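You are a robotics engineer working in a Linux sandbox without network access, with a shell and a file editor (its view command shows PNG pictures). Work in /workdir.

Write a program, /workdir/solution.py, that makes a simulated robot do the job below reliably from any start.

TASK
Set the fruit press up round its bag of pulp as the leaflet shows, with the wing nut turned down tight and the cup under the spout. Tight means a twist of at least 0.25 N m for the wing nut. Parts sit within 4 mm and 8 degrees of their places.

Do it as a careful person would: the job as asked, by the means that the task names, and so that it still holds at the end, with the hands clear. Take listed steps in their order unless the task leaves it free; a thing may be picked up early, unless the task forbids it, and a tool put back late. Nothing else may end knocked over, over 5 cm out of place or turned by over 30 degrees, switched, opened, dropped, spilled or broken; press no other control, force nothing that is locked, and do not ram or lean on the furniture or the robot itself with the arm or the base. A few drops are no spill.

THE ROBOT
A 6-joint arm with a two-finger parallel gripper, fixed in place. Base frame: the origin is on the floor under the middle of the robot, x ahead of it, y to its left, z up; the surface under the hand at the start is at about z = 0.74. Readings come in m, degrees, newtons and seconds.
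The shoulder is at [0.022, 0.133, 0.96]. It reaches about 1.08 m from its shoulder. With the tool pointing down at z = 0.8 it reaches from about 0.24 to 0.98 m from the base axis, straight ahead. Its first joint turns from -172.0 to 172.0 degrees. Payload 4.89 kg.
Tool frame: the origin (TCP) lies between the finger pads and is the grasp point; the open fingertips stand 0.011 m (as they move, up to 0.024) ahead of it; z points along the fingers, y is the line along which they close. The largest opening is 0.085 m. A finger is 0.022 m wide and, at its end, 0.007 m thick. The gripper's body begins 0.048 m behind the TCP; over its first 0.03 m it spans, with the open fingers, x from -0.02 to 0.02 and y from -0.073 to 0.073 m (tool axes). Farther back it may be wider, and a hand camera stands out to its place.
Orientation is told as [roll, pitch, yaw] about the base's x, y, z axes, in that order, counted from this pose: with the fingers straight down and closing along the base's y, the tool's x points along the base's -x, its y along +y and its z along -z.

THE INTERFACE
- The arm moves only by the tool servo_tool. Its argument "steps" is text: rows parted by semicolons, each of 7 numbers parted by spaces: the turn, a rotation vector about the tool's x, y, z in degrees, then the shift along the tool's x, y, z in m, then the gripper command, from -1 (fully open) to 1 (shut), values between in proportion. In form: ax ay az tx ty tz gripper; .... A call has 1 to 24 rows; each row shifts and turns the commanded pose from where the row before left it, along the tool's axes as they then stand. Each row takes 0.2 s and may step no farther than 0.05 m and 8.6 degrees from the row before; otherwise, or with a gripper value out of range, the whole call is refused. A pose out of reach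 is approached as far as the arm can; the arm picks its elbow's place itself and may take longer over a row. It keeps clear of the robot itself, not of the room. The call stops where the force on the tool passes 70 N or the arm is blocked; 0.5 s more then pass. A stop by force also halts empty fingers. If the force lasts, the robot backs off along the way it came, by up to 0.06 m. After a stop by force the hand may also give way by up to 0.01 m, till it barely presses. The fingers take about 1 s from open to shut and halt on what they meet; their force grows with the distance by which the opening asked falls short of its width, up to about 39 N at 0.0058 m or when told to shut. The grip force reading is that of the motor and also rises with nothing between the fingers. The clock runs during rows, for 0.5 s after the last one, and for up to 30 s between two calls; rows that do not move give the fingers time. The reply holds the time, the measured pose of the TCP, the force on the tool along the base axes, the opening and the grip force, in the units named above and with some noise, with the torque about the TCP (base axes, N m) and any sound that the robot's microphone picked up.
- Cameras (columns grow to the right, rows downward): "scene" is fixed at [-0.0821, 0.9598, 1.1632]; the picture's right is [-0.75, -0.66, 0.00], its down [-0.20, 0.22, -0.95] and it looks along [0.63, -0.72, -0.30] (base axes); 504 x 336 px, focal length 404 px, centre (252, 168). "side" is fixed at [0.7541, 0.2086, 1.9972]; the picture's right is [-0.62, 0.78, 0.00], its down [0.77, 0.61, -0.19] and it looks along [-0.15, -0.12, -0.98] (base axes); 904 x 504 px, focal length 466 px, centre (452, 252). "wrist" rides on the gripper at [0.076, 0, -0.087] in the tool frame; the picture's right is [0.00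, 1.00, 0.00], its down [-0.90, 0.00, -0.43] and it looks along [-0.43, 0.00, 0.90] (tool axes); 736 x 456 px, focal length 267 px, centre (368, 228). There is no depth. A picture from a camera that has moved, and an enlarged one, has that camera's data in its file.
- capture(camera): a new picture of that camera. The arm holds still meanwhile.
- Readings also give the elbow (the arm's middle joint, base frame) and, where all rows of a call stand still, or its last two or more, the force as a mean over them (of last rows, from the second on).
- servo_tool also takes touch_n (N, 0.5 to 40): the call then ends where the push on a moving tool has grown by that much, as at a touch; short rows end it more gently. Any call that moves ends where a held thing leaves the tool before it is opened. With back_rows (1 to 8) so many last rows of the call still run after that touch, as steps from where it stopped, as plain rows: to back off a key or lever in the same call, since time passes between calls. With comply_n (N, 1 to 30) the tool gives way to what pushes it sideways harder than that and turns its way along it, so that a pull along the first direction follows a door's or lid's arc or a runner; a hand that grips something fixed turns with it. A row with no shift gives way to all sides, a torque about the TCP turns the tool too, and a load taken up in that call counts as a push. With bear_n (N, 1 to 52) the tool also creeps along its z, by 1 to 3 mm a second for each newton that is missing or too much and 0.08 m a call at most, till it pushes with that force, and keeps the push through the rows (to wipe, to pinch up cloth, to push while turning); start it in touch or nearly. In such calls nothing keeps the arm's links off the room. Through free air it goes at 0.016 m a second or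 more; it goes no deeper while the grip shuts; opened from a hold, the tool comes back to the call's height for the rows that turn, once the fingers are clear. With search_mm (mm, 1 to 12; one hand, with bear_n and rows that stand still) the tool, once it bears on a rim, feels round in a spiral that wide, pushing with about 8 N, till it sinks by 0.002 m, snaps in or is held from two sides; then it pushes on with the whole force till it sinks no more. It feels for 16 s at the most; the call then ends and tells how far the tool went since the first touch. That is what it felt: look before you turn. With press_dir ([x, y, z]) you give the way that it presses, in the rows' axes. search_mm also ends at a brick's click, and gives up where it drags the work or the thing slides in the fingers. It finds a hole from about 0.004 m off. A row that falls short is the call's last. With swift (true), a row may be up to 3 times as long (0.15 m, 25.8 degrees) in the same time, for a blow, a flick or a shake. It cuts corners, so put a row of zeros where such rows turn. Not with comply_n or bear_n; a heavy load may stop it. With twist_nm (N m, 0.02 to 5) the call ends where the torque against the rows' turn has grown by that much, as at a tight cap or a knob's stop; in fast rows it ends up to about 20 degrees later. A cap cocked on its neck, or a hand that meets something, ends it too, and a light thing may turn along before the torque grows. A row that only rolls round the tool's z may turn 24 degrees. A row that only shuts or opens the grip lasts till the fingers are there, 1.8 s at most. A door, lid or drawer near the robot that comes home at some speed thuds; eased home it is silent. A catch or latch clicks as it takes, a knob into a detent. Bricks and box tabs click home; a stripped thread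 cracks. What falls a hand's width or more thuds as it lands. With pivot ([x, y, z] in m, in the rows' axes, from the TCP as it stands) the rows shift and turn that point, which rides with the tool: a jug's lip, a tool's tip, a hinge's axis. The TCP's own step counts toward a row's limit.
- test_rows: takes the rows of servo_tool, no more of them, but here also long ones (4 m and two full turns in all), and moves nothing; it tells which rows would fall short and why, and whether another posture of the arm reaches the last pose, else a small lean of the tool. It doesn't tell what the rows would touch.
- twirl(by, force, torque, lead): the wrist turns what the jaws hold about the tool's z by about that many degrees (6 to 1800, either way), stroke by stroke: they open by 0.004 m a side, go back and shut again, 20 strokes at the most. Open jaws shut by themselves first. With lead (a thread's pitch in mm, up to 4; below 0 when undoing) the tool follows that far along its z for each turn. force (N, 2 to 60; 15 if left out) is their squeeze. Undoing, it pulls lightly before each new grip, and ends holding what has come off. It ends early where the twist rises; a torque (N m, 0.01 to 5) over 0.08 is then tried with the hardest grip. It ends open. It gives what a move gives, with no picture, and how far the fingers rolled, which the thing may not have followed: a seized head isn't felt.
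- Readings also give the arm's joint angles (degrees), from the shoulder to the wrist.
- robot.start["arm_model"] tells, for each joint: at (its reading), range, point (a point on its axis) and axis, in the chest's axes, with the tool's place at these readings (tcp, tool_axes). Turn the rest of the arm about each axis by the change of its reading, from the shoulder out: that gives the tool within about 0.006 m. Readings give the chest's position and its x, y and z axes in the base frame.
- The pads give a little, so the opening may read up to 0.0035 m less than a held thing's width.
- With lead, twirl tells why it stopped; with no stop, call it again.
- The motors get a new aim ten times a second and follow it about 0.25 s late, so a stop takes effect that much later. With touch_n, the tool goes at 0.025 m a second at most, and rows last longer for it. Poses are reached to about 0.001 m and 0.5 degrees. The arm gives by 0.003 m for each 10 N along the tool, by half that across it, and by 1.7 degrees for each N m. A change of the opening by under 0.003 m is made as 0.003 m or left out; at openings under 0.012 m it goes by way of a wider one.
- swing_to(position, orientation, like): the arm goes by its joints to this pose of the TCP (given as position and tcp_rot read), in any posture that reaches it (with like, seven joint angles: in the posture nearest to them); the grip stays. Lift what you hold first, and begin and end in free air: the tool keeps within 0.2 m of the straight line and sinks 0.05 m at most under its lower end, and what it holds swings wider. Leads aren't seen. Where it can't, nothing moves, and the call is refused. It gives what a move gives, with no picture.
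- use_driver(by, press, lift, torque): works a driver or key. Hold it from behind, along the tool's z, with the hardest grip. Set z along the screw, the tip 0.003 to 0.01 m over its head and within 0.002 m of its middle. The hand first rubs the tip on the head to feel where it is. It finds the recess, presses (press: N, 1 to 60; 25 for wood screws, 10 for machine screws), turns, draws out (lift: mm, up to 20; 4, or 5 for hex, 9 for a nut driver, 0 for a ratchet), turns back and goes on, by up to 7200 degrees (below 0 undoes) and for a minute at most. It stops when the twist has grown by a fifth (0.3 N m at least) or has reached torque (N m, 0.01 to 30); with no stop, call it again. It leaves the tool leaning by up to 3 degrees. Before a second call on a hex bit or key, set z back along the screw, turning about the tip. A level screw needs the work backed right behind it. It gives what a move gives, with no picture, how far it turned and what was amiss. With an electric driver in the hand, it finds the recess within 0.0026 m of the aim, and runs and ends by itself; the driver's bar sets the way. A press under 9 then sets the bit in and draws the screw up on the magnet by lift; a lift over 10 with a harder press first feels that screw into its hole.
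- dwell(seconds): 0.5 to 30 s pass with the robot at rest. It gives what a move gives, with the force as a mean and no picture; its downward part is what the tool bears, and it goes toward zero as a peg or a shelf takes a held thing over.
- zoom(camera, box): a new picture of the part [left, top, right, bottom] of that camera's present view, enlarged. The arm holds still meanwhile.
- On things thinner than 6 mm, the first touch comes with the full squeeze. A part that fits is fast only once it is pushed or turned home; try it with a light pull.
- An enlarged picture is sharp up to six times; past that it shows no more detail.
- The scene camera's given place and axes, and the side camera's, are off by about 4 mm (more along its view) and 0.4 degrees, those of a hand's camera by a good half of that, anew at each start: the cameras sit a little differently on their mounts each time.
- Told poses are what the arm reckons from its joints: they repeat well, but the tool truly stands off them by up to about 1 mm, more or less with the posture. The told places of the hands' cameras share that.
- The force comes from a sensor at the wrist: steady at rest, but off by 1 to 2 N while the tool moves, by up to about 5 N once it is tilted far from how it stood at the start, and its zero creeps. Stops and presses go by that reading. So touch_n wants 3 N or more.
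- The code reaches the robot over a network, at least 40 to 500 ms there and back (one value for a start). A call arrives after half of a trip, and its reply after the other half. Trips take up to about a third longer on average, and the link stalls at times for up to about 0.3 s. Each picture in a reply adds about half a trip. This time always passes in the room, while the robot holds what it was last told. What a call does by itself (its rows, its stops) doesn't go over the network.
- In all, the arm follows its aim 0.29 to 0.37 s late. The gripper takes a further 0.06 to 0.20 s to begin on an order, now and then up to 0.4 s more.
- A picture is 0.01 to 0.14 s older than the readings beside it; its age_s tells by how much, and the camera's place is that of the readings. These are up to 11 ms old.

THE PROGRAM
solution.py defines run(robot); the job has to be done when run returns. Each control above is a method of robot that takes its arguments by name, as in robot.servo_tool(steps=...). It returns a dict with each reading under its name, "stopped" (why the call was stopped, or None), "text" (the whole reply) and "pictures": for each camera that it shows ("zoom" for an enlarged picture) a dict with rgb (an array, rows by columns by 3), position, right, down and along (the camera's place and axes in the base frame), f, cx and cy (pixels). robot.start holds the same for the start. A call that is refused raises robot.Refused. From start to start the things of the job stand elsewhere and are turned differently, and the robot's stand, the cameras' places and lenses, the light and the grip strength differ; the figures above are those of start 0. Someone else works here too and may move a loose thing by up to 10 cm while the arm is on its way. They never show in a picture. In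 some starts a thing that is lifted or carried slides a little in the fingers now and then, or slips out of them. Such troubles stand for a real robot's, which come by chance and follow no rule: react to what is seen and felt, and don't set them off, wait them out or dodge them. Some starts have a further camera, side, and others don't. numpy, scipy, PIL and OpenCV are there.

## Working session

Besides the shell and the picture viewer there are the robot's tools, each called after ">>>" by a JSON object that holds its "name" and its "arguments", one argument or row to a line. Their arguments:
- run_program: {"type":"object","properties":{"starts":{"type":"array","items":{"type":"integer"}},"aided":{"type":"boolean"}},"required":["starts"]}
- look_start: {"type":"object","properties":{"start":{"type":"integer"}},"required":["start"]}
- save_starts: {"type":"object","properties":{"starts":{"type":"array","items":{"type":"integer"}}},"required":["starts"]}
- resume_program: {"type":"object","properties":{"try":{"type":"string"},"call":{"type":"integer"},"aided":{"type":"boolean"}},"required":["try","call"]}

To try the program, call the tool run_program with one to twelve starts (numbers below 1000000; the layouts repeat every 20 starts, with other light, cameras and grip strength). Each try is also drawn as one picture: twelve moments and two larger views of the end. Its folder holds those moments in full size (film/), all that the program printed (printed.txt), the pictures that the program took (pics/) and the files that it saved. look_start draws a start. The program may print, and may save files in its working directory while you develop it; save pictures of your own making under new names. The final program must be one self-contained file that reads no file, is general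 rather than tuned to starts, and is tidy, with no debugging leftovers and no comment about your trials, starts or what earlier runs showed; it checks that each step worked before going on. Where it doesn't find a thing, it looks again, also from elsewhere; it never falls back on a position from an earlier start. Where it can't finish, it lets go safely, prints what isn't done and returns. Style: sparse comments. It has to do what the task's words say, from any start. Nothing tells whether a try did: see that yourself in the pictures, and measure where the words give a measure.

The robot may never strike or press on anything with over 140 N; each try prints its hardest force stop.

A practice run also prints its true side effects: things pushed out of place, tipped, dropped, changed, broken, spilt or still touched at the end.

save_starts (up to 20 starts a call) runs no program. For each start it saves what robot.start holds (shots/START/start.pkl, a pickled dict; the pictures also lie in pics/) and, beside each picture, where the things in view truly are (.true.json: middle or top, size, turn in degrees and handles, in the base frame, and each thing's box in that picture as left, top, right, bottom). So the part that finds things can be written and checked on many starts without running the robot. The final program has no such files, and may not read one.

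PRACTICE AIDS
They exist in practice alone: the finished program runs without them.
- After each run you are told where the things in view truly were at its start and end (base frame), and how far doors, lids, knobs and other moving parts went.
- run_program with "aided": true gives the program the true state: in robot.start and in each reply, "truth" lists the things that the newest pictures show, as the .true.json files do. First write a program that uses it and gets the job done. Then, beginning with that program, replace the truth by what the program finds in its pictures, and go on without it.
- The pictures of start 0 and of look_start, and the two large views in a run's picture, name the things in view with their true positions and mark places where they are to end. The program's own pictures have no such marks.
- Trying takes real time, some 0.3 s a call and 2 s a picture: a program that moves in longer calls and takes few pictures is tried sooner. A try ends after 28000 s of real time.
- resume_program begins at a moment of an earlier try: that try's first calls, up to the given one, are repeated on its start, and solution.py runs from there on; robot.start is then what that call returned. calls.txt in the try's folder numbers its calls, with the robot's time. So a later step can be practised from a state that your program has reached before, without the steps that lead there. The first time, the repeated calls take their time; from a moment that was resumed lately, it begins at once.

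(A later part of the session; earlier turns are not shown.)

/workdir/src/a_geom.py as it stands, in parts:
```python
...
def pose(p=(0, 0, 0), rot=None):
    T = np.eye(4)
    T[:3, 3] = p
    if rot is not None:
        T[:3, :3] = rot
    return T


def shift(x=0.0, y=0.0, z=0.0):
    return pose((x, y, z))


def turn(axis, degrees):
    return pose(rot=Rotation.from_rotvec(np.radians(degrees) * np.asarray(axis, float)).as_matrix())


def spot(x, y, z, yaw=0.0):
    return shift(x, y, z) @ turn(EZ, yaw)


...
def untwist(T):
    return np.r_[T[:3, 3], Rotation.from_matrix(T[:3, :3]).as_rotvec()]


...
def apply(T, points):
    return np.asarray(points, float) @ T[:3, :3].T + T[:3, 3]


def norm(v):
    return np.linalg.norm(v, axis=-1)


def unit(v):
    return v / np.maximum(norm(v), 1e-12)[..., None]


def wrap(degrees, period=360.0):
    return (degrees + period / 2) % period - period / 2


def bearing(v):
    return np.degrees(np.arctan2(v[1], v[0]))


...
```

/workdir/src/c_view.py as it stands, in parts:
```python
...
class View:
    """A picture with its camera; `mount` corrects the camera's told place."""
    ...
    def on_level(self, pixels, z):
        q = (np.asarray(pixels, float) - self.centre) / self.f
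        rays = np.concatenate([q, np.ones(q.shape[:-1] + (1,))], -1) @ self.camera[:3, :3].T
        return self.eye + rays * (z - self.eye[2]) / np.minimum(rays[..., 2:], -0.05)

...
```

View /workdir/v/a.png

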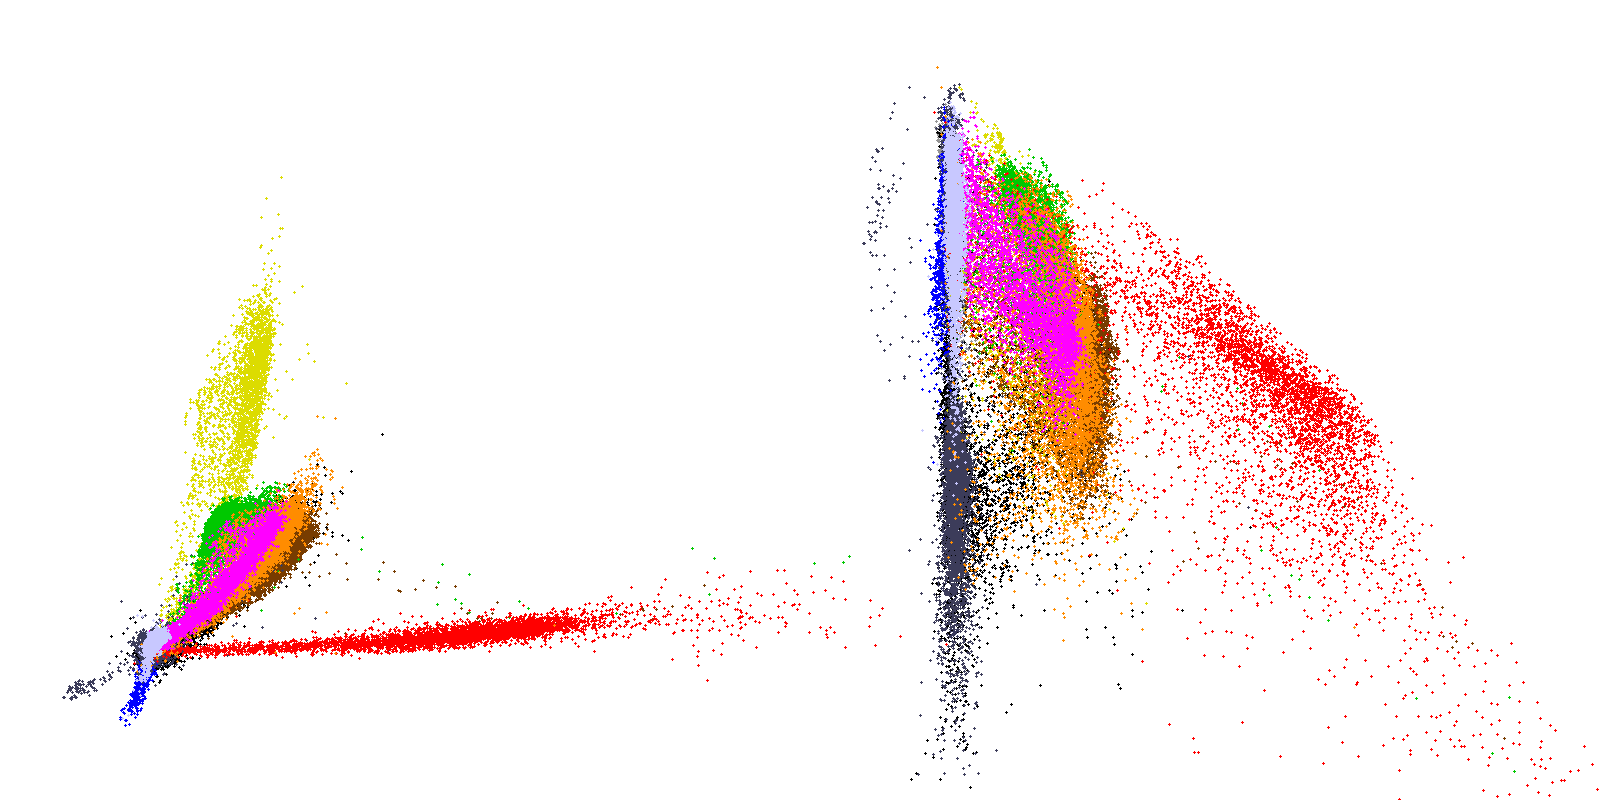

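```bash
cd /workdir; cat > src/e_arm.py <<'E'
# ---------------------------------------------------------------- the arm

DOWN = pose(rot=np.diag([-1.0, 1.0, -1.0]))
CAMERA = shift(0.076, 0, -0.087) @ turn(EY, -25.5)


class Trouble(Exception):
    """A step didn't work out; the caller may try again."""


def upright(p, yaw, pitch=0.0):
    """Tool pose with the fingers down and the camera looking toward `yaw`."""
    return spot(*p, yaw) @ turn(EY, pitch) @ DOWN


def raised(T, dz):
    return shift(z=dz) @ T


def heading(T):
    return bearing(T[:3, 1]) - 90


def blend(A, B, s, spin=None):
    """Pose between A and B; `spin` is the whole turn about the vertical on the way."""
    spin = wrap(heading(B) - heading(A)) if spin is None else spin
    rest = Rotation.from_matrix(A[:3, :3].T @ turn(EZ, -spin)[:3, :3] @ B[:3, :3]).as_rotvec()
    rot = turn(EZ, s * spin)[:3, :3] @ A[:3, :3] @ Rotation.from_rotvec(s * rest).as_matrix()
    return pose(A[:3, 3] + s * (B[:3, 3] - A[:3, 3]), rot)


def line(A, B, step, spin=None, degrees=7.5):
    spin = wrap(heading(B) - heading(A)) if spin is None else spin
    turned = np.hypot(spin, gap(turn(EZ, spin) @ A, B)[1]) + 0.3 * gap(turn(EZ, spin) @ A, B)[1]
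    n = int(np.ceil(max(gap(A, B)[0] / step, turned / degrees, 1)))
    return [blend(A, B, k / n, spin) for k in range(1, n + 1)]


class Arm:
    def __init__(self, robot):
        self.robot = robot
        model = robot.start["arm_model"]
        self.used = [i for i, a in enumerate(model["axis"]) if norm(np.array(a)) > 0.5]
        chest = pose(robot.start["chest position"], np.transpose(robot.start["chest axes"]))
        self.pivots = apply(chest, model["point"])[self.used]
        self.axes = unit(np.array(model["axis"])[self.used] @ chest[:3, :3].T)
        self.home = np.array(model["at"])[self.used]
        self.limits = np.array(model["range"])[self.used] + np.outer([5, 5, 12, 5, 5, 3], [1, -1])
        self.home_tool = chest @ pose(model["tcp"], np.transpose(model["tool_axes"]))
        self.skew = np.cross(np.eye(3)[None], self.axes[:, None])
        self.command = -1.0
        self.read(robot.start)

    def read(self, reply):
        rot = Rotation.from_euler("xyz", reply["tcp_rot"], degrees=True).as_matrix()
        self.tool = pose(reply["position"], rot) @ DOWN
        self.width = reply["width"]
        self.force = np.array(reply["force"])
        self.moment = np.array(reply["moment"])
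        self.joints = np.array(reply["joint angles"])[self.used]
        self.stopped = reply["stopped"]

    def forward(self, joints):
        q = np.radians(joints - self.home)[:, None, None]
        turns = np.eye(3) + np.sin(q) * self.skew + (1 - np.cos(q)) * self.skew @ self.skew
        rot, p = np.eye(3), np.zeros(3)
        pivots, axes = [], []
        for R, pivot, axis in zip(turns, self.pivots, self.axes):
            pivots.append(rot @ pivot + p)
            axes.append(rot @ axis)
            rot, p = rot @ R, p + rot @ (pivot - R @ pivot)
        return pose(p, rot) @ self.home_tool, np.array(pivots), np.array(axes)

    def solve(self, goal, seed=None):
        """Joint angles for a tool pose, or None out of reach. Without a seed the wrist picks its turn."""
        q = self.home.copy() if seed is None else seed.copy()
        if seed is None:
            q[0] += wrap(bearing(goal[:3, 3]) - bearing(self.home_tool[:3, 3]))
            q[5] += q[0] - self.home[0] - heading(goal) + heading(self.home_tool)
        for _ in range(25):
            T, pivots, axes = self.forward(q)
            error = np.r_[goal[:3, 3] - T[:3, 3], 0.15 * np.cross(T[:3, :3].T, goal[:3, :3].T).sum(0)]
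            if norm(error) < 3e-4:
                q[5] = wrap(q[5]) if seed is None else q[5]
                return q if np.all((q >= self.limits[:, 0]) & (q <= self.limits[:, 1])) else None
            J = np.vstack([np.cross(axes, T[:3, 3] - pivots).T, 0.3 * axes.T])
            step = np.degrees(np.linalg.solve(J.T @ J + 1e-5 * np.eye(6), J.T @ error))
            q += step * min(1, 25 / np.abs(step).max())
            q[2] = max(q[2], 3.0)
        return None

    def links(self, joints):
        """The forearm and the wrist as (end, end, radius)."""
        _, pivots, axes = self.forward(joints)
        elbow, first, second, third = pivots[2:]
        side = unit(second - first)
        return [(elbow + side * ((first - elbow) @ side), first, 0.05),
                (first - 0.03 * side, second, 0.048),
                (second - 0.03 * unit(third - second), third, 0.048),
                (third - 0.03 * axes[5], third + 0.08 * axes[5], 0.048)]

    def spin_to(self, goal):
        """The turn about the vertical that brings the tool to `goal` within the last joint's range."""
        joints = self.solve(goal)
        if joints is None:
            raise Trouble("a pose is out of reach")
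        change = joints - self.joints
        short = wrap(heading(goal) - heading(self.tool))
        return short + 360 * np.round((change[0] - change[5] - short) / 360)

    def follow(self, poses, **options):
        """Runs through the poses; True if nothing stopped the arm."""
        for k in range(0, len(poses), 24):
            chunk = [self.tool, *poses[k:k + 24]]
            if k:
                chunk[0] = poses[k - 1]
            steps = [untwist(inv(a) @ b) for a, b in zip(chunk, chunk[1:])]
            rows = [" ".join(f"{v:.6f}" for v in (*np.degrees(s[3:]), *s[:3], self.command)) for s in steps]
            self.read(self.robot.servo_tool(steps="; ".join(rows), **options))
            if self.stopped:
                return False
        return True

    def slide(self, goal, step=0.03, **options):
        return self.follow(line(self.tool, goal, step), **options)

    def jaws(self, width):
        self.command = float(np.clip(1 - 2 * width / OPENING, -1, 1))
        self.follow([self.tool])


E
cat > tools/build.py <<'E'
import sys,glob
src=''.join(open(f).read() for f in sorted(glob.glob('/workdir/src/*.py'))).rstrip()+'\n'
for f in sys.argv[1:]: src+='\n\n'+open(f).read()
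open('/workdir/solution.py','w').write(src)
E
cat > tools/x_survey.py <<'E'
import pickle,time
def run(robot):
    arm=Arm(robot); out=dict(start={k:v for k,v in robot.start.items() if k!='pictures'},views=[])
    def go(T):
        arm.follow(line(arm.tool,T,0.045,arm.spin_to(T))+[T]*2)
    def snap(tag,pts=None):
        if pts is None: r=robot.capture(camera='wrist'); p=r['pictures']['wrist']
        else:
            C=arm.tool@CAMERA; q=apply(inv(C),pts); uv=np.c_[q[:,1],-q[:,0]]/q[:,2:]*266.6+[368,228]
            lo=np.maximum(uv.min(0),0); hi=np.minimum(uv.max(0),[736,456])
            r=robot.zoom(camera='wrist',box=[int(v) for v in (*lo,*hi)]); p=r['pictures']['zoom']
        out['views'].append((tag,p,arm.tool,arm.width,r.get('truth'))); return p
    def aim(P,height,yaw,lean):
        for l in lean:
            R=upright((0,0,0),yaw,8-l); eye=np.array([*P[:2],0.74+height])-height*np.tan(np.radians(l))*spot(0,0,0,yaw)[:3,0]
            T=pose(eye-R[:3,:3]@CAMERA[:3,3],R[:3,:3])
            if arm.solve(T) is not None and norm(T[:2,3])>0.33: go(T); return True
        return False
    b=bearing(arm.tool[:3,3])*0.7
    go(upright((0.42*np.cos(np.radians(b)),0.42*np.sin(np.radians(b)),1.25),b,-15))
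    p=snap('lookout'); v=View(p,arm.tool,arm.width,np.eye(4))
    X=np.log(v.smooth+6); red=((X[...,0]-X[...,1]>0.55)&(abs(X[...,1]-X[...,2])<0.25)).astype(np.uint8)
    n,lab,st,cen=cv2.connectedComponentsWithStats(red); k=1+st[1:,4].argmax()
    W=v.on_level(np.argwhere(lab==k)[:,::-1],0.81); c=W.mean(0)
    for _ in range(5):
        near=norm(W-c)<0.1; c[:2]=cv2.minEnclosingCircle(W[near,:2].astype(np.float32))[0]
    far=W[norm(W-c)>0.11]; yaw=bearing(far.mean(0)-c) if len(far)>3 else 180
    P=spot(c[0],c[1],0.74,yaw); out['press']=P; print('press',c,yaw)
    for y in (0.36,-0.36):
        aim(apply(P,(0,y,0)),0.48,yaw+180,(10,15,20,25,30,35,40))
        snap('side',apply(P,[(a,y+b,0) for a in (-.27,.23) for b in (-.33,.33)]))
        if y>0: snap('full')
    for dy,h in ((0,0.42),(90,0.42),(-90,0.38),(150,0.42)):
        if aim(apply(P,(0.03,0,0)),h,yaw+180+dy,(10,20,0,30,-10,-20)):
            snap('press',apply(P,[(a,b,z) for a in (-.11,.2) for b in (-.115,.115) for z in (0,.02)]+[(0,0,.25)]))
    T=arm.tool
    for d in [(0,0,0),(.01,0,0),(0,.002,0),(0,0,-.001),(0,0,-0.03),(0,0,0),(0.0005,0,0)]:
        G=shift(*d)@arm.tool; arm.slide(G); print(d,np.round(untwist(inv(G)@arm.tool)*[1000,1000,1000,57,57,57],2))
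    print(robot.test_rows(steps='0 0 0 0 0 -0.1 -1;0 0 0 0 0 -0.9 -1'))
    pickle.dump(out,open('dump.pkl','wb'))
E
python3 tools/build.py tools/x_survey.py
```

```text
(no output)
```

>>> {"name": "run_program", "arguments": {
  "starts": [0,12,9],
  "aided": true
}}

```text
start 0: the program ran to its end; ended at 46 s after 27 calls; force stops 0; side effects: none; picture: runs/007_start0/film.png
truly, at the start (base frame, m): basket half middle [0.672, 0.354, 0.784], turned -5.0 degrees; locking pin middle [0.457, -0.119, 0.769], turned -99.0 degrees; half moon plate middle [0.67, -0.09, 0.753], turned 86.0 degrees; basket half middle [0.45, 0.302, 0.784], turned 93.0 degrees; locking pin middle [0.464, -0.076, 0.769], turned -99.0 degrees; half moon plate middle [0.56, -0.114, 0.753], turned -87.0 degrees; press block middle [0.593, -0.422, 0.75], turned -148.0 degrees; press block middle [0.567, -0.36, 0.75], turned -175.0 degrees; press block middle [0.483, -0.221, 0.75], turned 8.0 degrees; press block middle [0.707, -0.239, 0.75], turned -146.0 degrees; pressure disc middle [0.754, 0.546, 0.749], turned -73.0 degrees; thrust washer middle [0.612, -0.222, 0.744], turned -156.0 degrees; enamel cup middle [0.489, 0.529, 0.761], turned -62.0 degrees; wing nut middle [0.5, 0.631, 0.753], turned -27.0 degrees
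truly, at the end (base frame, m): basket half middle [0.672, 0.354, 0.784], turned -5.0 degrees; locking pin middle [0.457, -0.119, 0.769], turned -99.0 degrees; half moon plate middle [0.67, -0.09, 0.753], turned 86.0 degrees; basket half middle [0.45, 0.302, 0.784], turned 93.0 degrees; locking pin middle [0.464, -0.076, 0.769], turned -99.0 degrees; half moon plate middle [0.56, -0.114, 0.753], turned -87.0 degrees; press block middle [0.593, -0.422, 0.75], turned -148.0 degrees; press block middle [0.567, -0.36, 0.75], turned -175.0 degrees; press block middle [0.483, -0.221, 0.75], turned 8.0 degrees; press block middle [0.707, -0.239, 0.75], turned -146.0 degrees; pressure disc middle [0.754, 0.546, 0.749], turned -73.0 degrees; thrust washer middle [0.612, -0.222, 0.744], turned -156.0 degrees; enamel cup middle [0.489, 0.529, 0.761], turned -62.0 degrees; wing nut middle [0.5, 0.631, 0.753], turned -27.0 degrees; pin holder middle [0.46, -0.097, 0.752], turned -99.0 degrees
e, 'text': 'would fall short: row 2 (row 2: joint 3 at its end (1 is at the shoulder); short by 0.635 m and 0.0 degrees; no clear posture reaches the last pose from here)', 'would fall short': 'row 2 (row 2: joint 3 at its end (1 is at the shoulder); short by 0.635 m and 0.0 degrees; no clear posture reaches the last pose from here)', 'truth': [{'name': 'basket half', 'centre': [0.672, 0.354, 0.784], 'size': [0.182, 0.071, 0.088], 'yaw': -5.0, 'tilt': 0, 'foot_top_z': [0.74, 0.828]}, {'name': 'locking pin', 'centre': [0.457, -0.119, 0.769], 'size': [0.006, 0.03, 0.047], 'yaw': -99.0, 'tilt': 0, 'foot_top_z': [0.746, 0.793]}, {'name': 'half moon plate', 'centre': [0.67, -0.09, 0.753], 'size': [0.124, 0.062, 0.026], 'yaw': 86.0, 'tilt': 0, 'foot_top_z': [0.74, 0.766]}, {'name': 'basket half', 'centre':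 [0.45, 0.302, 0.784], 'size': [0.182, 0.071, 0.088], 'yaw': 93.0, 'tilt': 0, 'foot_top_z': [0.74, 0.828]}, {'name': 'locking pin', 'centre': [0.464, -0.076, 0.769], 'size': [0.006, 0.03, 0.047], 'yaw': -99.0, 'tilt': 0, 'foot_top_z': [0.746, 0.793]}, {'name': 'half moon plate', 'centre': [0.56, -0.114, 0.753], 'size': [0.124, 0.062, 0.026], 'yaw': -87.0, 'tilt': 0, 'foot_top_z': [0.74, 0.766]}, {'name': 'press block', 'centre': [0.593, -0.422, 0.75], 'size': [0.092, 0.02, 0.02], 'yaw': -148.0, 'tilt': 0, 'foot_top_z': [0.74, 0.76]}, {'name': 'press block', 'centre': [0.567, -0.36, 0.75], 'size': [0.092, 0.02, 0.02], 'yaw': -175.0, 'tilt': 0, 'foot_top_z': [0.74, 0.76]}, {'name': 'press block', 'centre': [0.483, -0.221, 0.75], 'size': [0.092, 0.02, 0.02], 'yaw': 8.0, 'tilt': 0, 'foot_top_z': [0.74, 0.76]}, {'name': 'press block', 'centre': [0.707, -0.239, 0.75], 'size': [0.092, 0.02, 0.02], 'yaw': -146.0, 'tilt': 0, 'foot_top_z': [0.74, 0.76]}, {'name': 'pressure disc', 'centre': [0.754, 0.546, 0.749], 'size': [0.066, 0.066, 0.018], 'yaw': -73.0, 'tilt': 0, 'foot_top_z': [0.74, 0.758]}, {'name': 'thrust washer', 'centre': [0.612, -0.222, 0.744], 'size': [0.038, 0.038, 0.009], 'yaw': -156.0, 'tilt': 0, 'foot_top_z': [0.74, 0.749]}, {'name': 'enamel cup', 'centre': [0.489, 0.529, 0.761], 'size': [0.056, 0.055, 0.042], 'yaw': -62.0, 'tilt': 0, 'foot_top_z': [0.74, 0.782]}, {'name': 'wing nut', 'centre': [0.5, 0.631, 0.753], 'size': [0.128, 0.032, 0.026], 'yaw': -27.0, 'tilt': 0, 'foot_top_z': [0.74, 0.766]}, {'name': 'pin holder', 'centre': [0.46, -0.097, 0.752], 'size': [0.084, 0.05, 0.025], 'yaw': -99.0, 'tilt': 0, 'foot_top_z': [0.74, 0.765]}], 'pictures': {}}

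start 12: the program ran to its end; ended at 56 s after 27 calls; force stops 0; side effects: none; picture: runs/007_start12/film.png
truly, at the start (base frame, m): basket half middle [0.894, 0.359, 0.784], turned -161.0 degrees; locking pin middle [0.598, -0.103, 0.769], turned -108.0 degrees; half moon plate middle [0.869, -0.093, 0.753], turned -92.0 degrees; basket half middle [0.713, 0.337, 0.784], turned -78.0 degrees; locking pin middle [0.611, -0.061, 0.769], turned -108.0 degrees; half moon plate middle [0.748, -0.11, 0.753], turned -63.0 degrees; press block middle [0.578, -0.271, 0.75], turned 95.0 degrees; press block middle [0.742, -0.356, 0.75], turned 72.0 degrees; press block middle [0.646, -0.293, 0.75], turned 52.0 degrees; press block middle [0.844, -0.298, 0.75], turned 95.0 degrees; pressure disc middle [0.907, 0.525, 0.749], turned 159.0 degrees; thrust washer middle [0.744, -0.23, 0.744], turned -39.0 degrees; enamel cup middle [0.615, 0.488, 0.761], turned 31.0 degrees; wing nut middle [0.594, 0.305, 0.753], turned -101.0 degrees
truly, at the end (base frame, m): basket half middle [0.894, 0.359, 0.784], turned -161.0 degrees; locking pin middle [0.598, -0.103, 0.769], turned -108.0 degrees; half moon plate middle [0.869, -0.093, 0.753], turned -92.0 degrees; basket half middle [0.713, 0.337, 0.784], turned -78.0 degrees; locking pin middle [0.611, -0.061, 0.769], turned -108.0 degrees; half moon plate middle [0.748, -0.11, 0.753], turned -63.0 degrees; press block middle [0.578, -0.271, 0.75], turned 95.0 degrees; press block middle [0.742, -0.356, 0.75], turned 72.0 degrees; press block middle [0.646, -0.293, 0.75], turned 52.0 degrees; press block middle [0.844, -0.298, 0.75], turned 95.0 degrees; pressure disc middle [0.907, 0.525,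 0.749], turned 159.0 degrees; thrust washer middle [0.744, -0.23, 0.744], turned -39.0 degrees; enamel cup middle [0.615, 0.488, 0.761], turned 31.0 degrees; wing nut middle [0.594, 0.305, 0.753], turned -101.0 degrees; pin holder middle [0.604, -0.082, 0.752], turned -108.0 degrees
t': 'would fall short: row 2 (row 2: joint 3 at its end (1 is at the shoulder); short by 0.765 m and 0.0 degrees; no clear posture reaches the last pose from here)', 'would fall short': 'row 2 (row 2: joint 3 at its end (1 is at the shoulder); short by 0.765 m and 0.0 degrees; no clear posture reaches the last pose from here)', 'truth': [{'name': 'basket half', 'centre': [0.894, 0.359, 0.784], 'size': [0.182, 0.071, 0.088], 'yaw': -161.0, 'tilt': 0, 'foot_top_z': [0.74, 0.828]}, {'name': 'locking pin', 'centre': [0.598, -0.103, 0.769], 'size': [0.006, 0.03, 0.047], 'yaw': -108.0, 'tilt': 0, 'foot_top_z': [0.746, 0.793]}, {'name': 'half moon plate', 'centre': [0.869, -0.093, 0.753], 'size': [0.124, 0.062, 0.026], 'yaw': -92.0, 'tilt': 0, 'foot_top_z': [0.74, 0.766]}, {'name': 'basket half', 'centre': [0.713, 0.337, 0.784], 'size': [0.182, 0.071, 0.088], 'yaw': -78.0, 'tilt': 0, 'foot_top_z': [0.74, 0.828]}, {'name': 'locking pin', 'centre': [0.611, -0.061, 0.769], 'size': [0.006, 0.03, 0.047], 'yaw': -108.0, 'tilt': 0, 'foot_top_z': [0.746, 0.793]}, {'name': 'half moon plate', 'centre': [0.748, -0.11, 0.753], 'size': [0.124, 0.062, 0.026], 'yaw': -63.0, 'tilt': 0, 'foot_top_z': [0.74, 0.766]}, {'name': 'press block', 'centre': [0.578, -0.271, 0.75], 'size': [0.092, 0.02, 0.02], 'yaw': 95.0, 'tilt': 0, 'foot_top_z': [0.74, 0.76]}, {'name': 'press block', 'centre': [0.742, -0.356, 0.75], 'size': [0.092, 0.02, 0.02], 'yaw': 72.0, 'tilt': 0, 'foot_top_z': [0.74, 0.76]}, {'name': 'press block', 'centre':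 [0.646, -0.293, 0.75], 'size': [0.092, 0.02, 0.02], 'yaw': 52.0, 'tilt': 0, 'foot_top_z': [0.74, 0.76]}, {'name': 'press block', 'centre': [0.844, -0.298, 0.75], 'size': [0.092, 0.02, 0.02], 'yaw': 95.0, 'tilt': 0, 'foot_top_z': [0.74, 0.76]}, {'name': 'pressure disc', 'centre': [0.907, 0.525, 0.749], 'size': [0.066, 0.066, 0.018], 'yaw': 159.0, 'tilt': 0, 'foot_top_z': [0.74, 0.758]}, {'name': 'thrust washer', 'centre': [0.744, -0.23, 0.744], 'size': [0.038, 0.038, 0.009], 'yaw': -39.0, 'tilt': 0, 'foot_top_z': [0.74, 0.749]}, {'name': 'enamel cup', 'centre': [0.615, 0.488, 0.761], 'size': [0.056, 0.055, 0.042], 'yaw': 31.0, 'tilt': 0, 'foot_top_z': [0.74, 0.782]}, {'name': 'wing nut', 'centre': [0.594, 0.305, 0.753], 'size': [0.128, 0.032, 0.026], 'yaw': -101.0, 'tilt': 0, 'foot_top_z': [0.74, 0.766]}, {'name': 'pin holder', 'centre': [0.604, -0.082, 0.752], 'size': [0.084, 0.05, 0.025], 'yaw': -108.0, 'tilt': 0, 'foot_top_z': [0.74, 0.765]}], 'pictures': {}}

start 9: the program ran to its end; ended at 49 s after 27 calls; force stops 0; side effects: none; picture: runs/007_start9/film.png
truly, at the start (base frame, m): basket half middle [0.728, 0.338, 0.784], turned 12.0 degrees; locking pin middle [0.296, -0.081, 0.769], turned -79.0 degrees; half moon plate middle [0.558, -0.02, 0.753], turned -6.0 degrees; basket half middle [0.45, 0.41, 0.784], turned 84.0 degrees; locking pin middle [0.287, -0.037, 0.769], turned -79.0 degrees; half moon plate middle [0.393, -0.052, 0.753], turned -76.0 degrees; press block middle [0.492, -0.194, 0.75], turned 74.0 degrees; press block middle [0.597, -0.16, 0.75], turned 94.0 degrees; press block middle [0.381, -0.312, 0.75], turned -16.0 degrees; press block middle [0.602, -0.335, 0.75], turned -115.0 degrees; pressure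 disc middle [0.406, 0.619, 0.749], turned -146.0 degrees; thrust washer middle [0.382, -0.181, 0.744], turned -166.0 degrees; enamel cup middle [0.295, 0.614, 0.761], turned 67.0 degrees; wing nut middle [0.294, 0.478, 0.753], turned -57.0 degrees
truly, at the end (base frame, m): basket half middle [0.728, 0.338, 0.784], turned 12.0 degrees; locking pin middle [0.296, -0.081, 0.769], turned -79.0 degrees; half moon plate middle [0.558, -0.02, 0.753], turned -6.0 degrees; basket half middle [0.45, 0.41, 0.784], turned 84.0 degrees; locking pin middle [0.287, -0.037, 0.769], turned -79.0 degrees; half moon plate middle [0.393, -0.052, 0.753], turned -76.0 degrees; press block middle [0.492, -0.194, 0.75], turned 74.0 degrees; press block middle [0.597, -0.16, 0.75], turned 94.0 degrees; press block middle [0.381, -0.312, 0.75], turned -16.0 degrees; press block middle [0.602, -0.335, 0.75], turned -115.0 degrees; pressure disc middle [0.406, 0.619, 0.749], turned -146.0 degrees; thrust washer middle [0.382, -0.181, 0.744], turned -166.0 degrees; enamel cup middle [0.295, 0.614, 0.761], turned 67.0 degrees; wing nut middle [0.294, 0.478, 0.753], turned -57.0 degrees; pin holder middle [0.291, -0.059, 0.752], turned -79.0 degrees; leaflet middle [0.767, -0.121, 0.873], turned -86.0 degrees
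ches the last pose from here)', 'would fall short': 'row 2 (row 2: joint 3 at its end (1 is at the shoulder); short by 0.569 m and 0.0 degrees; no clear posture reaches the last pose from here)', 'truth': [{'name': 'basket half', 'centre': [0.728, 0.338, 0.784], 'size': [0.182, 0.071, 0.088], 'yaw': 12.0, 'tilt': 0, 'foot_top_z': [0.74, 0.828]}, {'name': 'locking pin', 'centre': [0.296, -0.081, 0.769], 'size': [0.006, 0.03, 0.047], 'yaw': -79.0, 'tilt': 0, 'foot_top_z': [0.746, 0.793]}, {'name': 'half moon plate', 'centre': [0.558, -0.02, 0.753], 'size': [0.124, 0.062, 0.026], 'yaw': -6.0, 'tilt': 0, 'foot_top_z': [0.74, 0.766]}, {'name': 'basket half', 'centre': [0.45, 0.41, 0.784], 'size': [0.182, 0.071, 0.088], 'yaw': 84.0, 'tilt': 0, 'foot_top_z': [0.74, 0.828]}, {'name': 'locking pin', 'centre': [0.287, -0.037, 0.769], 'size': [0.006, 0.03, 0.047], 'yaw': -79.0, 'tilt': 0, 'foot_top_z': [0.746, 0.793]}, {'name': 'half moon plate', 'centre': [0.393, -0.052, 0.753], 'size': [0.124, 0.062, 0.026], 'yaw': -76.0, 'tilt': 0, 'foot_top_z': [0.74, 0.766]}, {'name': 'press block', 'centre': [0.492, -0.194, 0.75], 'size': [0.092, 0.02, 0.02], 'yaw': 74.0, 'tilt': 0, 'foot_top_z': [0.74, 0.76]}, {'name': 'press block', 'centre': [0.597, -0.16, 0.75], 'size': [0.092, 0.02, 0.02], 'yaw': 94.0, 'tilt': 0, 'foot_top_z': [0.74, 0.76]}, {'name': 'press block', 'centre': [0.381, -0.312, 0.75], 'size': [0.092, 0.02, 0.02], 'yaw': -16.0, 'tilt': 0, 'foot_top_z': [0.74, 0.76]}, {'name': 'press block', 'centre': [0.602, -0.335, 0.75], 'size': [0.092, 0.02, 0.02], 'yaw': -115.0, 'tilt': 0, 'foot_top_z': [0.74, 0.76]}, {'name': 'pressure disc', 'centre': [0.406, 0.619, 0.749], 'size': [0.066, 0.066, 0.018], 'yaw': -146.0, 'tilt': 0, 'foot_top_z': [0.74, 0.758]}, {'name': 'thrust washer', 'centre':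 [0.382, -0.181, 0.744], 'size': [0.038, 0.038, 0.009], 'yaw': -166.0, 'tilt': 0, 'foot_top_z': [0.74, 0.749]}, {'name': 'enamel cup', 'centre': [0.295, 0.614, 0.761], 'size': [0.056, 0.055, 0.042], 'yaw': 67.0, 'tilt': 0, 'foot_top_z': [0.74, 0.782]}, {'name': 'wing nut', 'centre': [0.294, 0.478, 0.753], 'size': [0.128, 0.032, 0.026], 'yaw': -57.0, 'tilt': 0, 'foot_top_z': [0.74, 0.766]}, {'name': 'pin holder', 'centre': [0.291, -0.059, 0.752], 'size': [0.084, 0.05, 0.025], 'yaw': -79.0, 'tilt': 0, 'foot_top_z': [0.74, 0.765]}, {'name': 'leaflet', 'centre': [0.767, -0.121, 0.873], 'size': [0.42, 0.193, 0.265], 'yaw': -86.0, 'tilt': 0, 'foot_top_z': [0.74, 1.005]}], 'pictures': {}}
```

```bash
cd /workdir; ls runs
```

```text
002_start0
003_start0
004_start0
005_start13
007_start0
007_start12
007_start9
```

```bash
cd /workdir && ls -la . src tools runs && cat src/a_geom.py src/b_models.py
```

```text
.:
total 60
drwxr-xr-x  9 agent agent  4096 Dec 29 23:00 .
drwxr-xr-x 22 root  root   4096 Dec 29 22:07 ..
drwxr-xr-x  2 agent agent  4096 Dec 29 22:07 pics
drwxr-xr-x  9 agent agent  4096 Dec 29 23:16 runs
drwxr-xr-x 42 agent agent  4096 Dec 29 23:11 shots
-rw-r--r--  1 agent agent 22604 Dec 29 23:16 solution.py
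drwxr-xr-x  2 agent agent  4096 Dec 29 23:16 src
drwxr-xr-x  3 agent agent  4096 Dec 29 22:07 start0
drwxr-xr-x  2 agent agent  4096 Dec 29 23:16 tools
drwxr-xr-x  2 agent agent  4096 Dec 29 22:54 v

runs:
total 36
drwxr-xr-x 9 agent agent 4096 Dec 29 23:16 .
drwxr-xr-x 9 agent agent 4096 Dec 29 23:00 ..
drwxr-xr-x 4 agent agent 4096 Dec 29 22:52 002_start0
drwxr-xr-x 4 agent agent 4096 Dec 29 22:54 003_start0
drwxr-xr-x 4 agent agent 4096 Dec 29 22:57 004_start0
drwxr-xr-x 3 agent agent 4096 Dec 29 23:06 005_start13
drwxr-xr-x 4 agent agent 4096 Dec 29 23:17 007_start0
drwxr-xr-x 4 agent agent 4096 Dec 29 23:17 007_start12
drwxr-xr-x 4 agent agent 4096 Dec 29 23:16 007_start9

src:
total 40
drwxr-xr-x 2 agent agent 4096 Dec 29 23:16 .
drwxr-xr-x 9 agent agent 4096 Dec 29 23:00 ..
-rw-r--r-- 1 agent agent 4192 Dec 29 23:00 a_geom.py
-rw-r--r-- 1 agent agent 4321 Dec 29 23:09 b_models.py
-rw-r--r-- 1 agent agent 5739 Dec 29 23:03 c_view.py
-rw-r--r-- 1 agent agent 5848 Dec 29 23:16 e_arm.py

tools:
total 64
drwxr-xr-x 2 agent agent 4096 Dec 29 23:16 .
drwxr-xr-x 9 agent agent 4096 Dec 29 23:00 ..
-rw-r--r-- 1 agent agent  200 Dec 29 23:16 build.py
-rw-r--r-- 1 agent agent 2198 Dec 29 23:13 col0.py
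-rw-r--r-- 1 agent agent 1934 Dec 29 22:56 lib0.py
-rw-r--r-- 1 agent agent  855 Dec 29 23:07 m_hand.py
-rw-r--r-- 1 agent agent 1332 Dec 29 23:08 m_leaf.py
-rw-r--r-- 1 agent agent 1067 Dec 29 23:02 m_parts.py
-rw-r--r-- 1 agent agent 2327 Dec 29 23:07 m_parts2.py
-rw-r--r-- 1 agent agent 1436 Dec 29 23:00 m_press.py
-rw-r--r-- 1 agent agent 1526 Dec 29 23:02 m_press2.py
-rw-r--r-- 1 agent agent 3020 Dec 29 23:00 meas.py
-rw-r--r-- 1 agent agent 1085 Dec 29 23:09 meshes0.py
-rw-r--r-- 1 agent agent  792 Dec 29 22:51 mont.py
-rw-r--r-- 1 agent agent  612 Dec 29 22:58 tri.py
-rw-r--r-- 1 agent agent 2504 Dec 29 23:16 x_survey.py
"""Sets the fruit press up as its leaflet shows.

Parts are found by colour and outline in the hand camera's pictures and measured by fitting
the edges of small 3D models: on the table, in the fingers and again in their places.
"""
import cv2
import numpy as np
from scipy.spatial.transform import Rotation

MM = 0.001
EX, EY, EZ = np.eye(3)


# ---------------------------------------------------------------- poses

def pose(p=(0, 0, 0), rot=None):
    T = np.eye(4)
    T[:3, 3] = p
    if rot is not None:
        T[:3, :3] = rot
    return T


def shift(x=0.0, y=0.0, z=0.0):
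    return pose((x, y, z))


def turn(axis, degrees):
    return pose(rot=Rotation.from_rotvec(np.radians(degrees) * np.asarray(axis, float)).as_matrix())


def spot(x, y, z, yaw=0.0):
    return shift(x, y, z) @ turn(EZ, yaw)


def twist(v):
    return pose(v[:3], Rotation.from_rotvec(v[3:]).as_matrix())


def untwist(T):
    return np.r_[T[:3, 3], Rotation.from_matrix(T[:3, :3]).as_rotvec()]


def inv(T):
    return pose(-T[:3, :3].T @ T[:3, 3], T[:3, :3].T)


def apply(T, points):
    return np.asarray(points, float) @ T[:3, :3].T + T[:3, 3]


def norm(v):
    return np.linalg.norm(v, axis=-1)


def unit(v):
    return v / np.maximum(norm(v), 1e-12)[..., None]


def wrap(degrees, period=360.0):
    return (degrees + period / 2) % period - period / 2


def bearing(v):
    return np.degrees(np.arctan2(v[1], v[0]))


def angle(a, b):
    return np.degrees(np.arccos(np.clip(unit(a) @ unit(b), -1, 1)))


def gap(A, B):
    """Distance (m) and angle (degrees) between two poses."""
    d = untwist(inv(A) @ B)
    return norm(d[:3]), np.degrees(norm(d[3:]))


# ---------------------------------------------------------------- meshes (sizes in mm)

def loft(rings, closed=False):
    """Skin over a row of convex polygons with equally many corners."""
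    rings = np.asarray(rings, float)
    n, m = rings.shape[:2]
    faces = []
    for i in range(n if closed else n - 1):
        for j in range(m):
            a, b = i * m + j, i * m + (j + 1) % m
            c, d = (i + 1) % n * m + (j + 1) % m, (i + 1) % n * m + j
            faces += [(a, b, c), (a, c, d)]
    if not closed:
        last = (n - 1) * m
        for j in range(1, m - 1):
            faces += [(0, j + 1, j), (last, last + j, last + j + 1)]
    points, faces = rings.reshape(-1, 3) * MM, np.array(faces)
    if np.linalg.det(points[faces]).sum() < 0:
        faces = faces[:, ::-1]
    return points, faces


def box(x0, x1, y0, y1, z0, z1):
    return loft([[(x0, y0, z), (x1, y0, z), (x1, y1, z), (x0, y1, z)] for z in (z0, z1)])


def ring(profile, n=32, span=None):
    """A (radius, height) outline swept round z, wholly or over a span of degrees."""
    turns = np.radians(np.linspace(*span, n + 1) if span else np.arange(n) * 360 / n)
    return loft([[(r * np.cos(t), r * np.sin(t), z) for r, z in profile] for t in turns], not span)


def tube(r0, r1, z0, z1, n=32, span=None):
    return ring([(r0, z0), (r1, z0), (r1, z1), (r0, z1)], n, span)


def rod(profile, n=16):
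    turns = np.arange(n) * 2 * np.pi / n
    return loft([[(r * np.cos(t), r * np.sin(t), z) for t in turns] for r, z in profile])


def put(solid, T):
    return apply(T, solid[0]), solid[1]


class Mesh:
    def __init__(self, *solids):
        """Each solid is (material, (points, faces))."""
        starts = np.cumsum([0] + [len(s[0]) for _, s in solids])
        self.points = np.vstack([s[0] for _, s in solids])
        self.faces = np.vstack([s[1] + k for (_, s), k in zip(solids, starts)])
        self.material = np.concatenate([[m] * len(s[1]) for m, s in solids])
        a, b, c = self.points[self.faces].transpose(1, 0, 2)
        self.normals = unit(np.cross(b - a, c - a))
        sides = np.sort(self.faces[:, [[0, 1], [1, 2], [2, 0]]].reshape(-1, 2), axis=1)
        order = np.lexsort(sides.T)
        self.edges = sides[order[::2]]
        self.edge_faces = order.reshape(-1, 2) // 3
        n0, n1 = self.normals[self.edge_faces].transpose(1, 0, 2)
        self.sharp = (n0 * n1).sum(1) < 0.75
        self.middle = (self.points.min(0) + self.points.max(0)) / 2
        self.radius = norm(self.points - self.middle).max()


# ---------------------------------------------------------------- the hand

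OPENING = 0.0853


def linkage(width):
    """Joints of one finger as (y, z) in the tool frame, in mm."""
    y = 37 - (OPENING - width) / MM / 2
    z = np.sqrt(57.5 ** 2 - y ** 2)
    q = np.arctan2(37, 44) - np.arctan2(y, z)
    knuckle = np.array([13.2 + y, z - 77.1])
    crank = np.array([30.6 + 31.7 * np.cos(q - 0.119), 31.7 * np.sin(q - 0.119) - 83.1])
    return knuckle, crank


def lead(width):
    """How far the fingertips stand ahead of the TCP."""
    return (linkage(width)[0][1] + 44.3) * MM


def hand_boxes(width):
    """The hand as boxes (pose, half sizes) in the tool frame; the two pads come first."""
    knuckle, crank = linkage(width)
    face, tip = width / MM / 2, lead(width) / MM

    def bar(a, b, half_x, half_y, side=1, ends=0.0):
        a, b = np.array(a, float) * (side, 1), np.array(b, float) * (side, 1)
        T = shift(0, *(a + b) / 2 * MM) @ turn(EX, -bearing((b - a)[::-1]))
        return T, np.array([half_x, half_y, norm(b - a) / 2 + ends]) * MM

    links = [((face + 3.5, tip - 38), (face + 3.5, tip), 11, 3.5, 0),
             ((face + 9.5, tip - 42), (face + 8.5, tip - 6), 7, 3.5, 0),
             (knuckle, knuckle + (18, -6.5), 14, 6.5, 5),
             ((13.2, -77.1), knuckle, 19.5, 6, 5),
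             (crank, knuckle + (18, -6.5), 14, 6.5, 6),
             ((30.6, -83.1), crank, 14, 8, 7)]
    boxes = [bar(a, b, hx, hy, side, ends) for a, b, hx, hy, ends in links for side in (1, -1)]
    boxes += [bar((0, -100), (0, -63), 18, 39), bar((0, -240), (0, -98), 38, 40)]
    boxes += [(shift(-0.044, 0, -0.101), np.array([12, 18, 21]) * MM),
              (shift(0.081, 0, -0.098) @ turn(EY, -25.5), np.array([14, 14, 14]) * MM),
              (shift(0.052, 0, -0.112), np.array([18, 10, 13]) * MM)]
    return boxes


def hand_mesh(width):
    sizes = [(T, half / MM + 0.7) for T, half in hand_boxes(width)[:13]]
    return Mesh(*[("black", put(box(-x, x, -y, y, -z, z), T)) for T, (x, y, z) in sizes])


# ---------------------------------------------------------------- the things

def press_mesh():
    """Origin on the table under the spindle, x toward the spout."""
    solids = [("board", box(-103.6, 191.8, -107.7, 107.7, 0, 9.6)),
              ("red", rod([(96, 61), (96, 66.7)], 48)),
              ("red", tube(92.1, 96, 66.7, 79, 48, (7, 353))),
              ("red", box(95, 141.8, -11.9, 11.9, 60.8, 65)),
              ("red", put(tube(28.2, 32.8, 9.6, 16, 12, (90, 270)), shift(0.15))),
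              ("pulp", rod([(60.2, 66.7), (60.2, 114), (58.7, 117.5), (55, 119)], 24)),
              ("steel", rod([(7.4, 119), (7.4, 229.3), (5.5, 233.7)]))]
    for side in (1, -1):
        solids.append(("red", box(95, 141.8, side * 9.2, side * 11.9, 65, 75.2)))
        solids += [("steel", put(rod([(4.9, 9.6), (4.9, 10.6)], 10), shift(x, side * 0.0963)))
                   for x in (-0.0922, 0.1804)]
    return Mesh(*solids)


def leaflet_mesh():
    lean = shift(z=0.006) @ turn(EY, -30)
    drawings = [("print", put(box(0, 0.6, y - 26, y + 26, z - 22, z + 22), lean))
                for y in (-150, -50, 50, 150) for z in (38, 122, 214)]
    return Mesh(("paper", put(box(-2, 0, -210, 210, 0, 300), lean)), *drawings)


def basket_mesh():
    """Origin on the basket's axis, x through the middle slat."""
    slats = [("slat", put(box(65.1, 72.9, -8.4, 8.4, 0, 87.8), turn(EZ, 19.75 * k))) for k in range(-4, 5)]
    hoops = [("black", tube(72.9, 75.2, z, z + 11.3, 18, (-87.5, 87.5))) for z in (14.4, 64.4)]
    eye = ring([(3.6, 60.3), (7.5, 60.3), (7.5, 76), (5.1, 76), (3.6, 74)], 14)
    return Mesh(*slats, *hoops, *[("black", put(eye, shift(0.011, y))) for y in (0.0836, -0.0836)])


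def pin_mesh():
    """Origin under the middle of the bridge, x through the prongs."""
    prong = rod([(1.2, -19), (2.6, -16), (2.6, 0)], 8)
    return Mesh(("steel", box(-10.9, 10.9, -3, 3, 5, 27.3)), ("steel", box(-14.8, 14.8, -2.7, 2.7, 0, 5)),
                *[("steel", put(prong, shift(x))) for x in (0.011, -0.011)])


def nut_mesh():
    wing = rod([(6.3, 13), (4.9, 48.7), (8.5, 52.4), (9.4, 56.2), (8.5, 60), (4.2, 63.7)], 10)
    return Mesh(("red", tube(8.4, 16, 0, 26, 24)),
                *[("red", put(wing, shift(z=0.016) @ turn(EY, a))) for a in (90, -90)])
```

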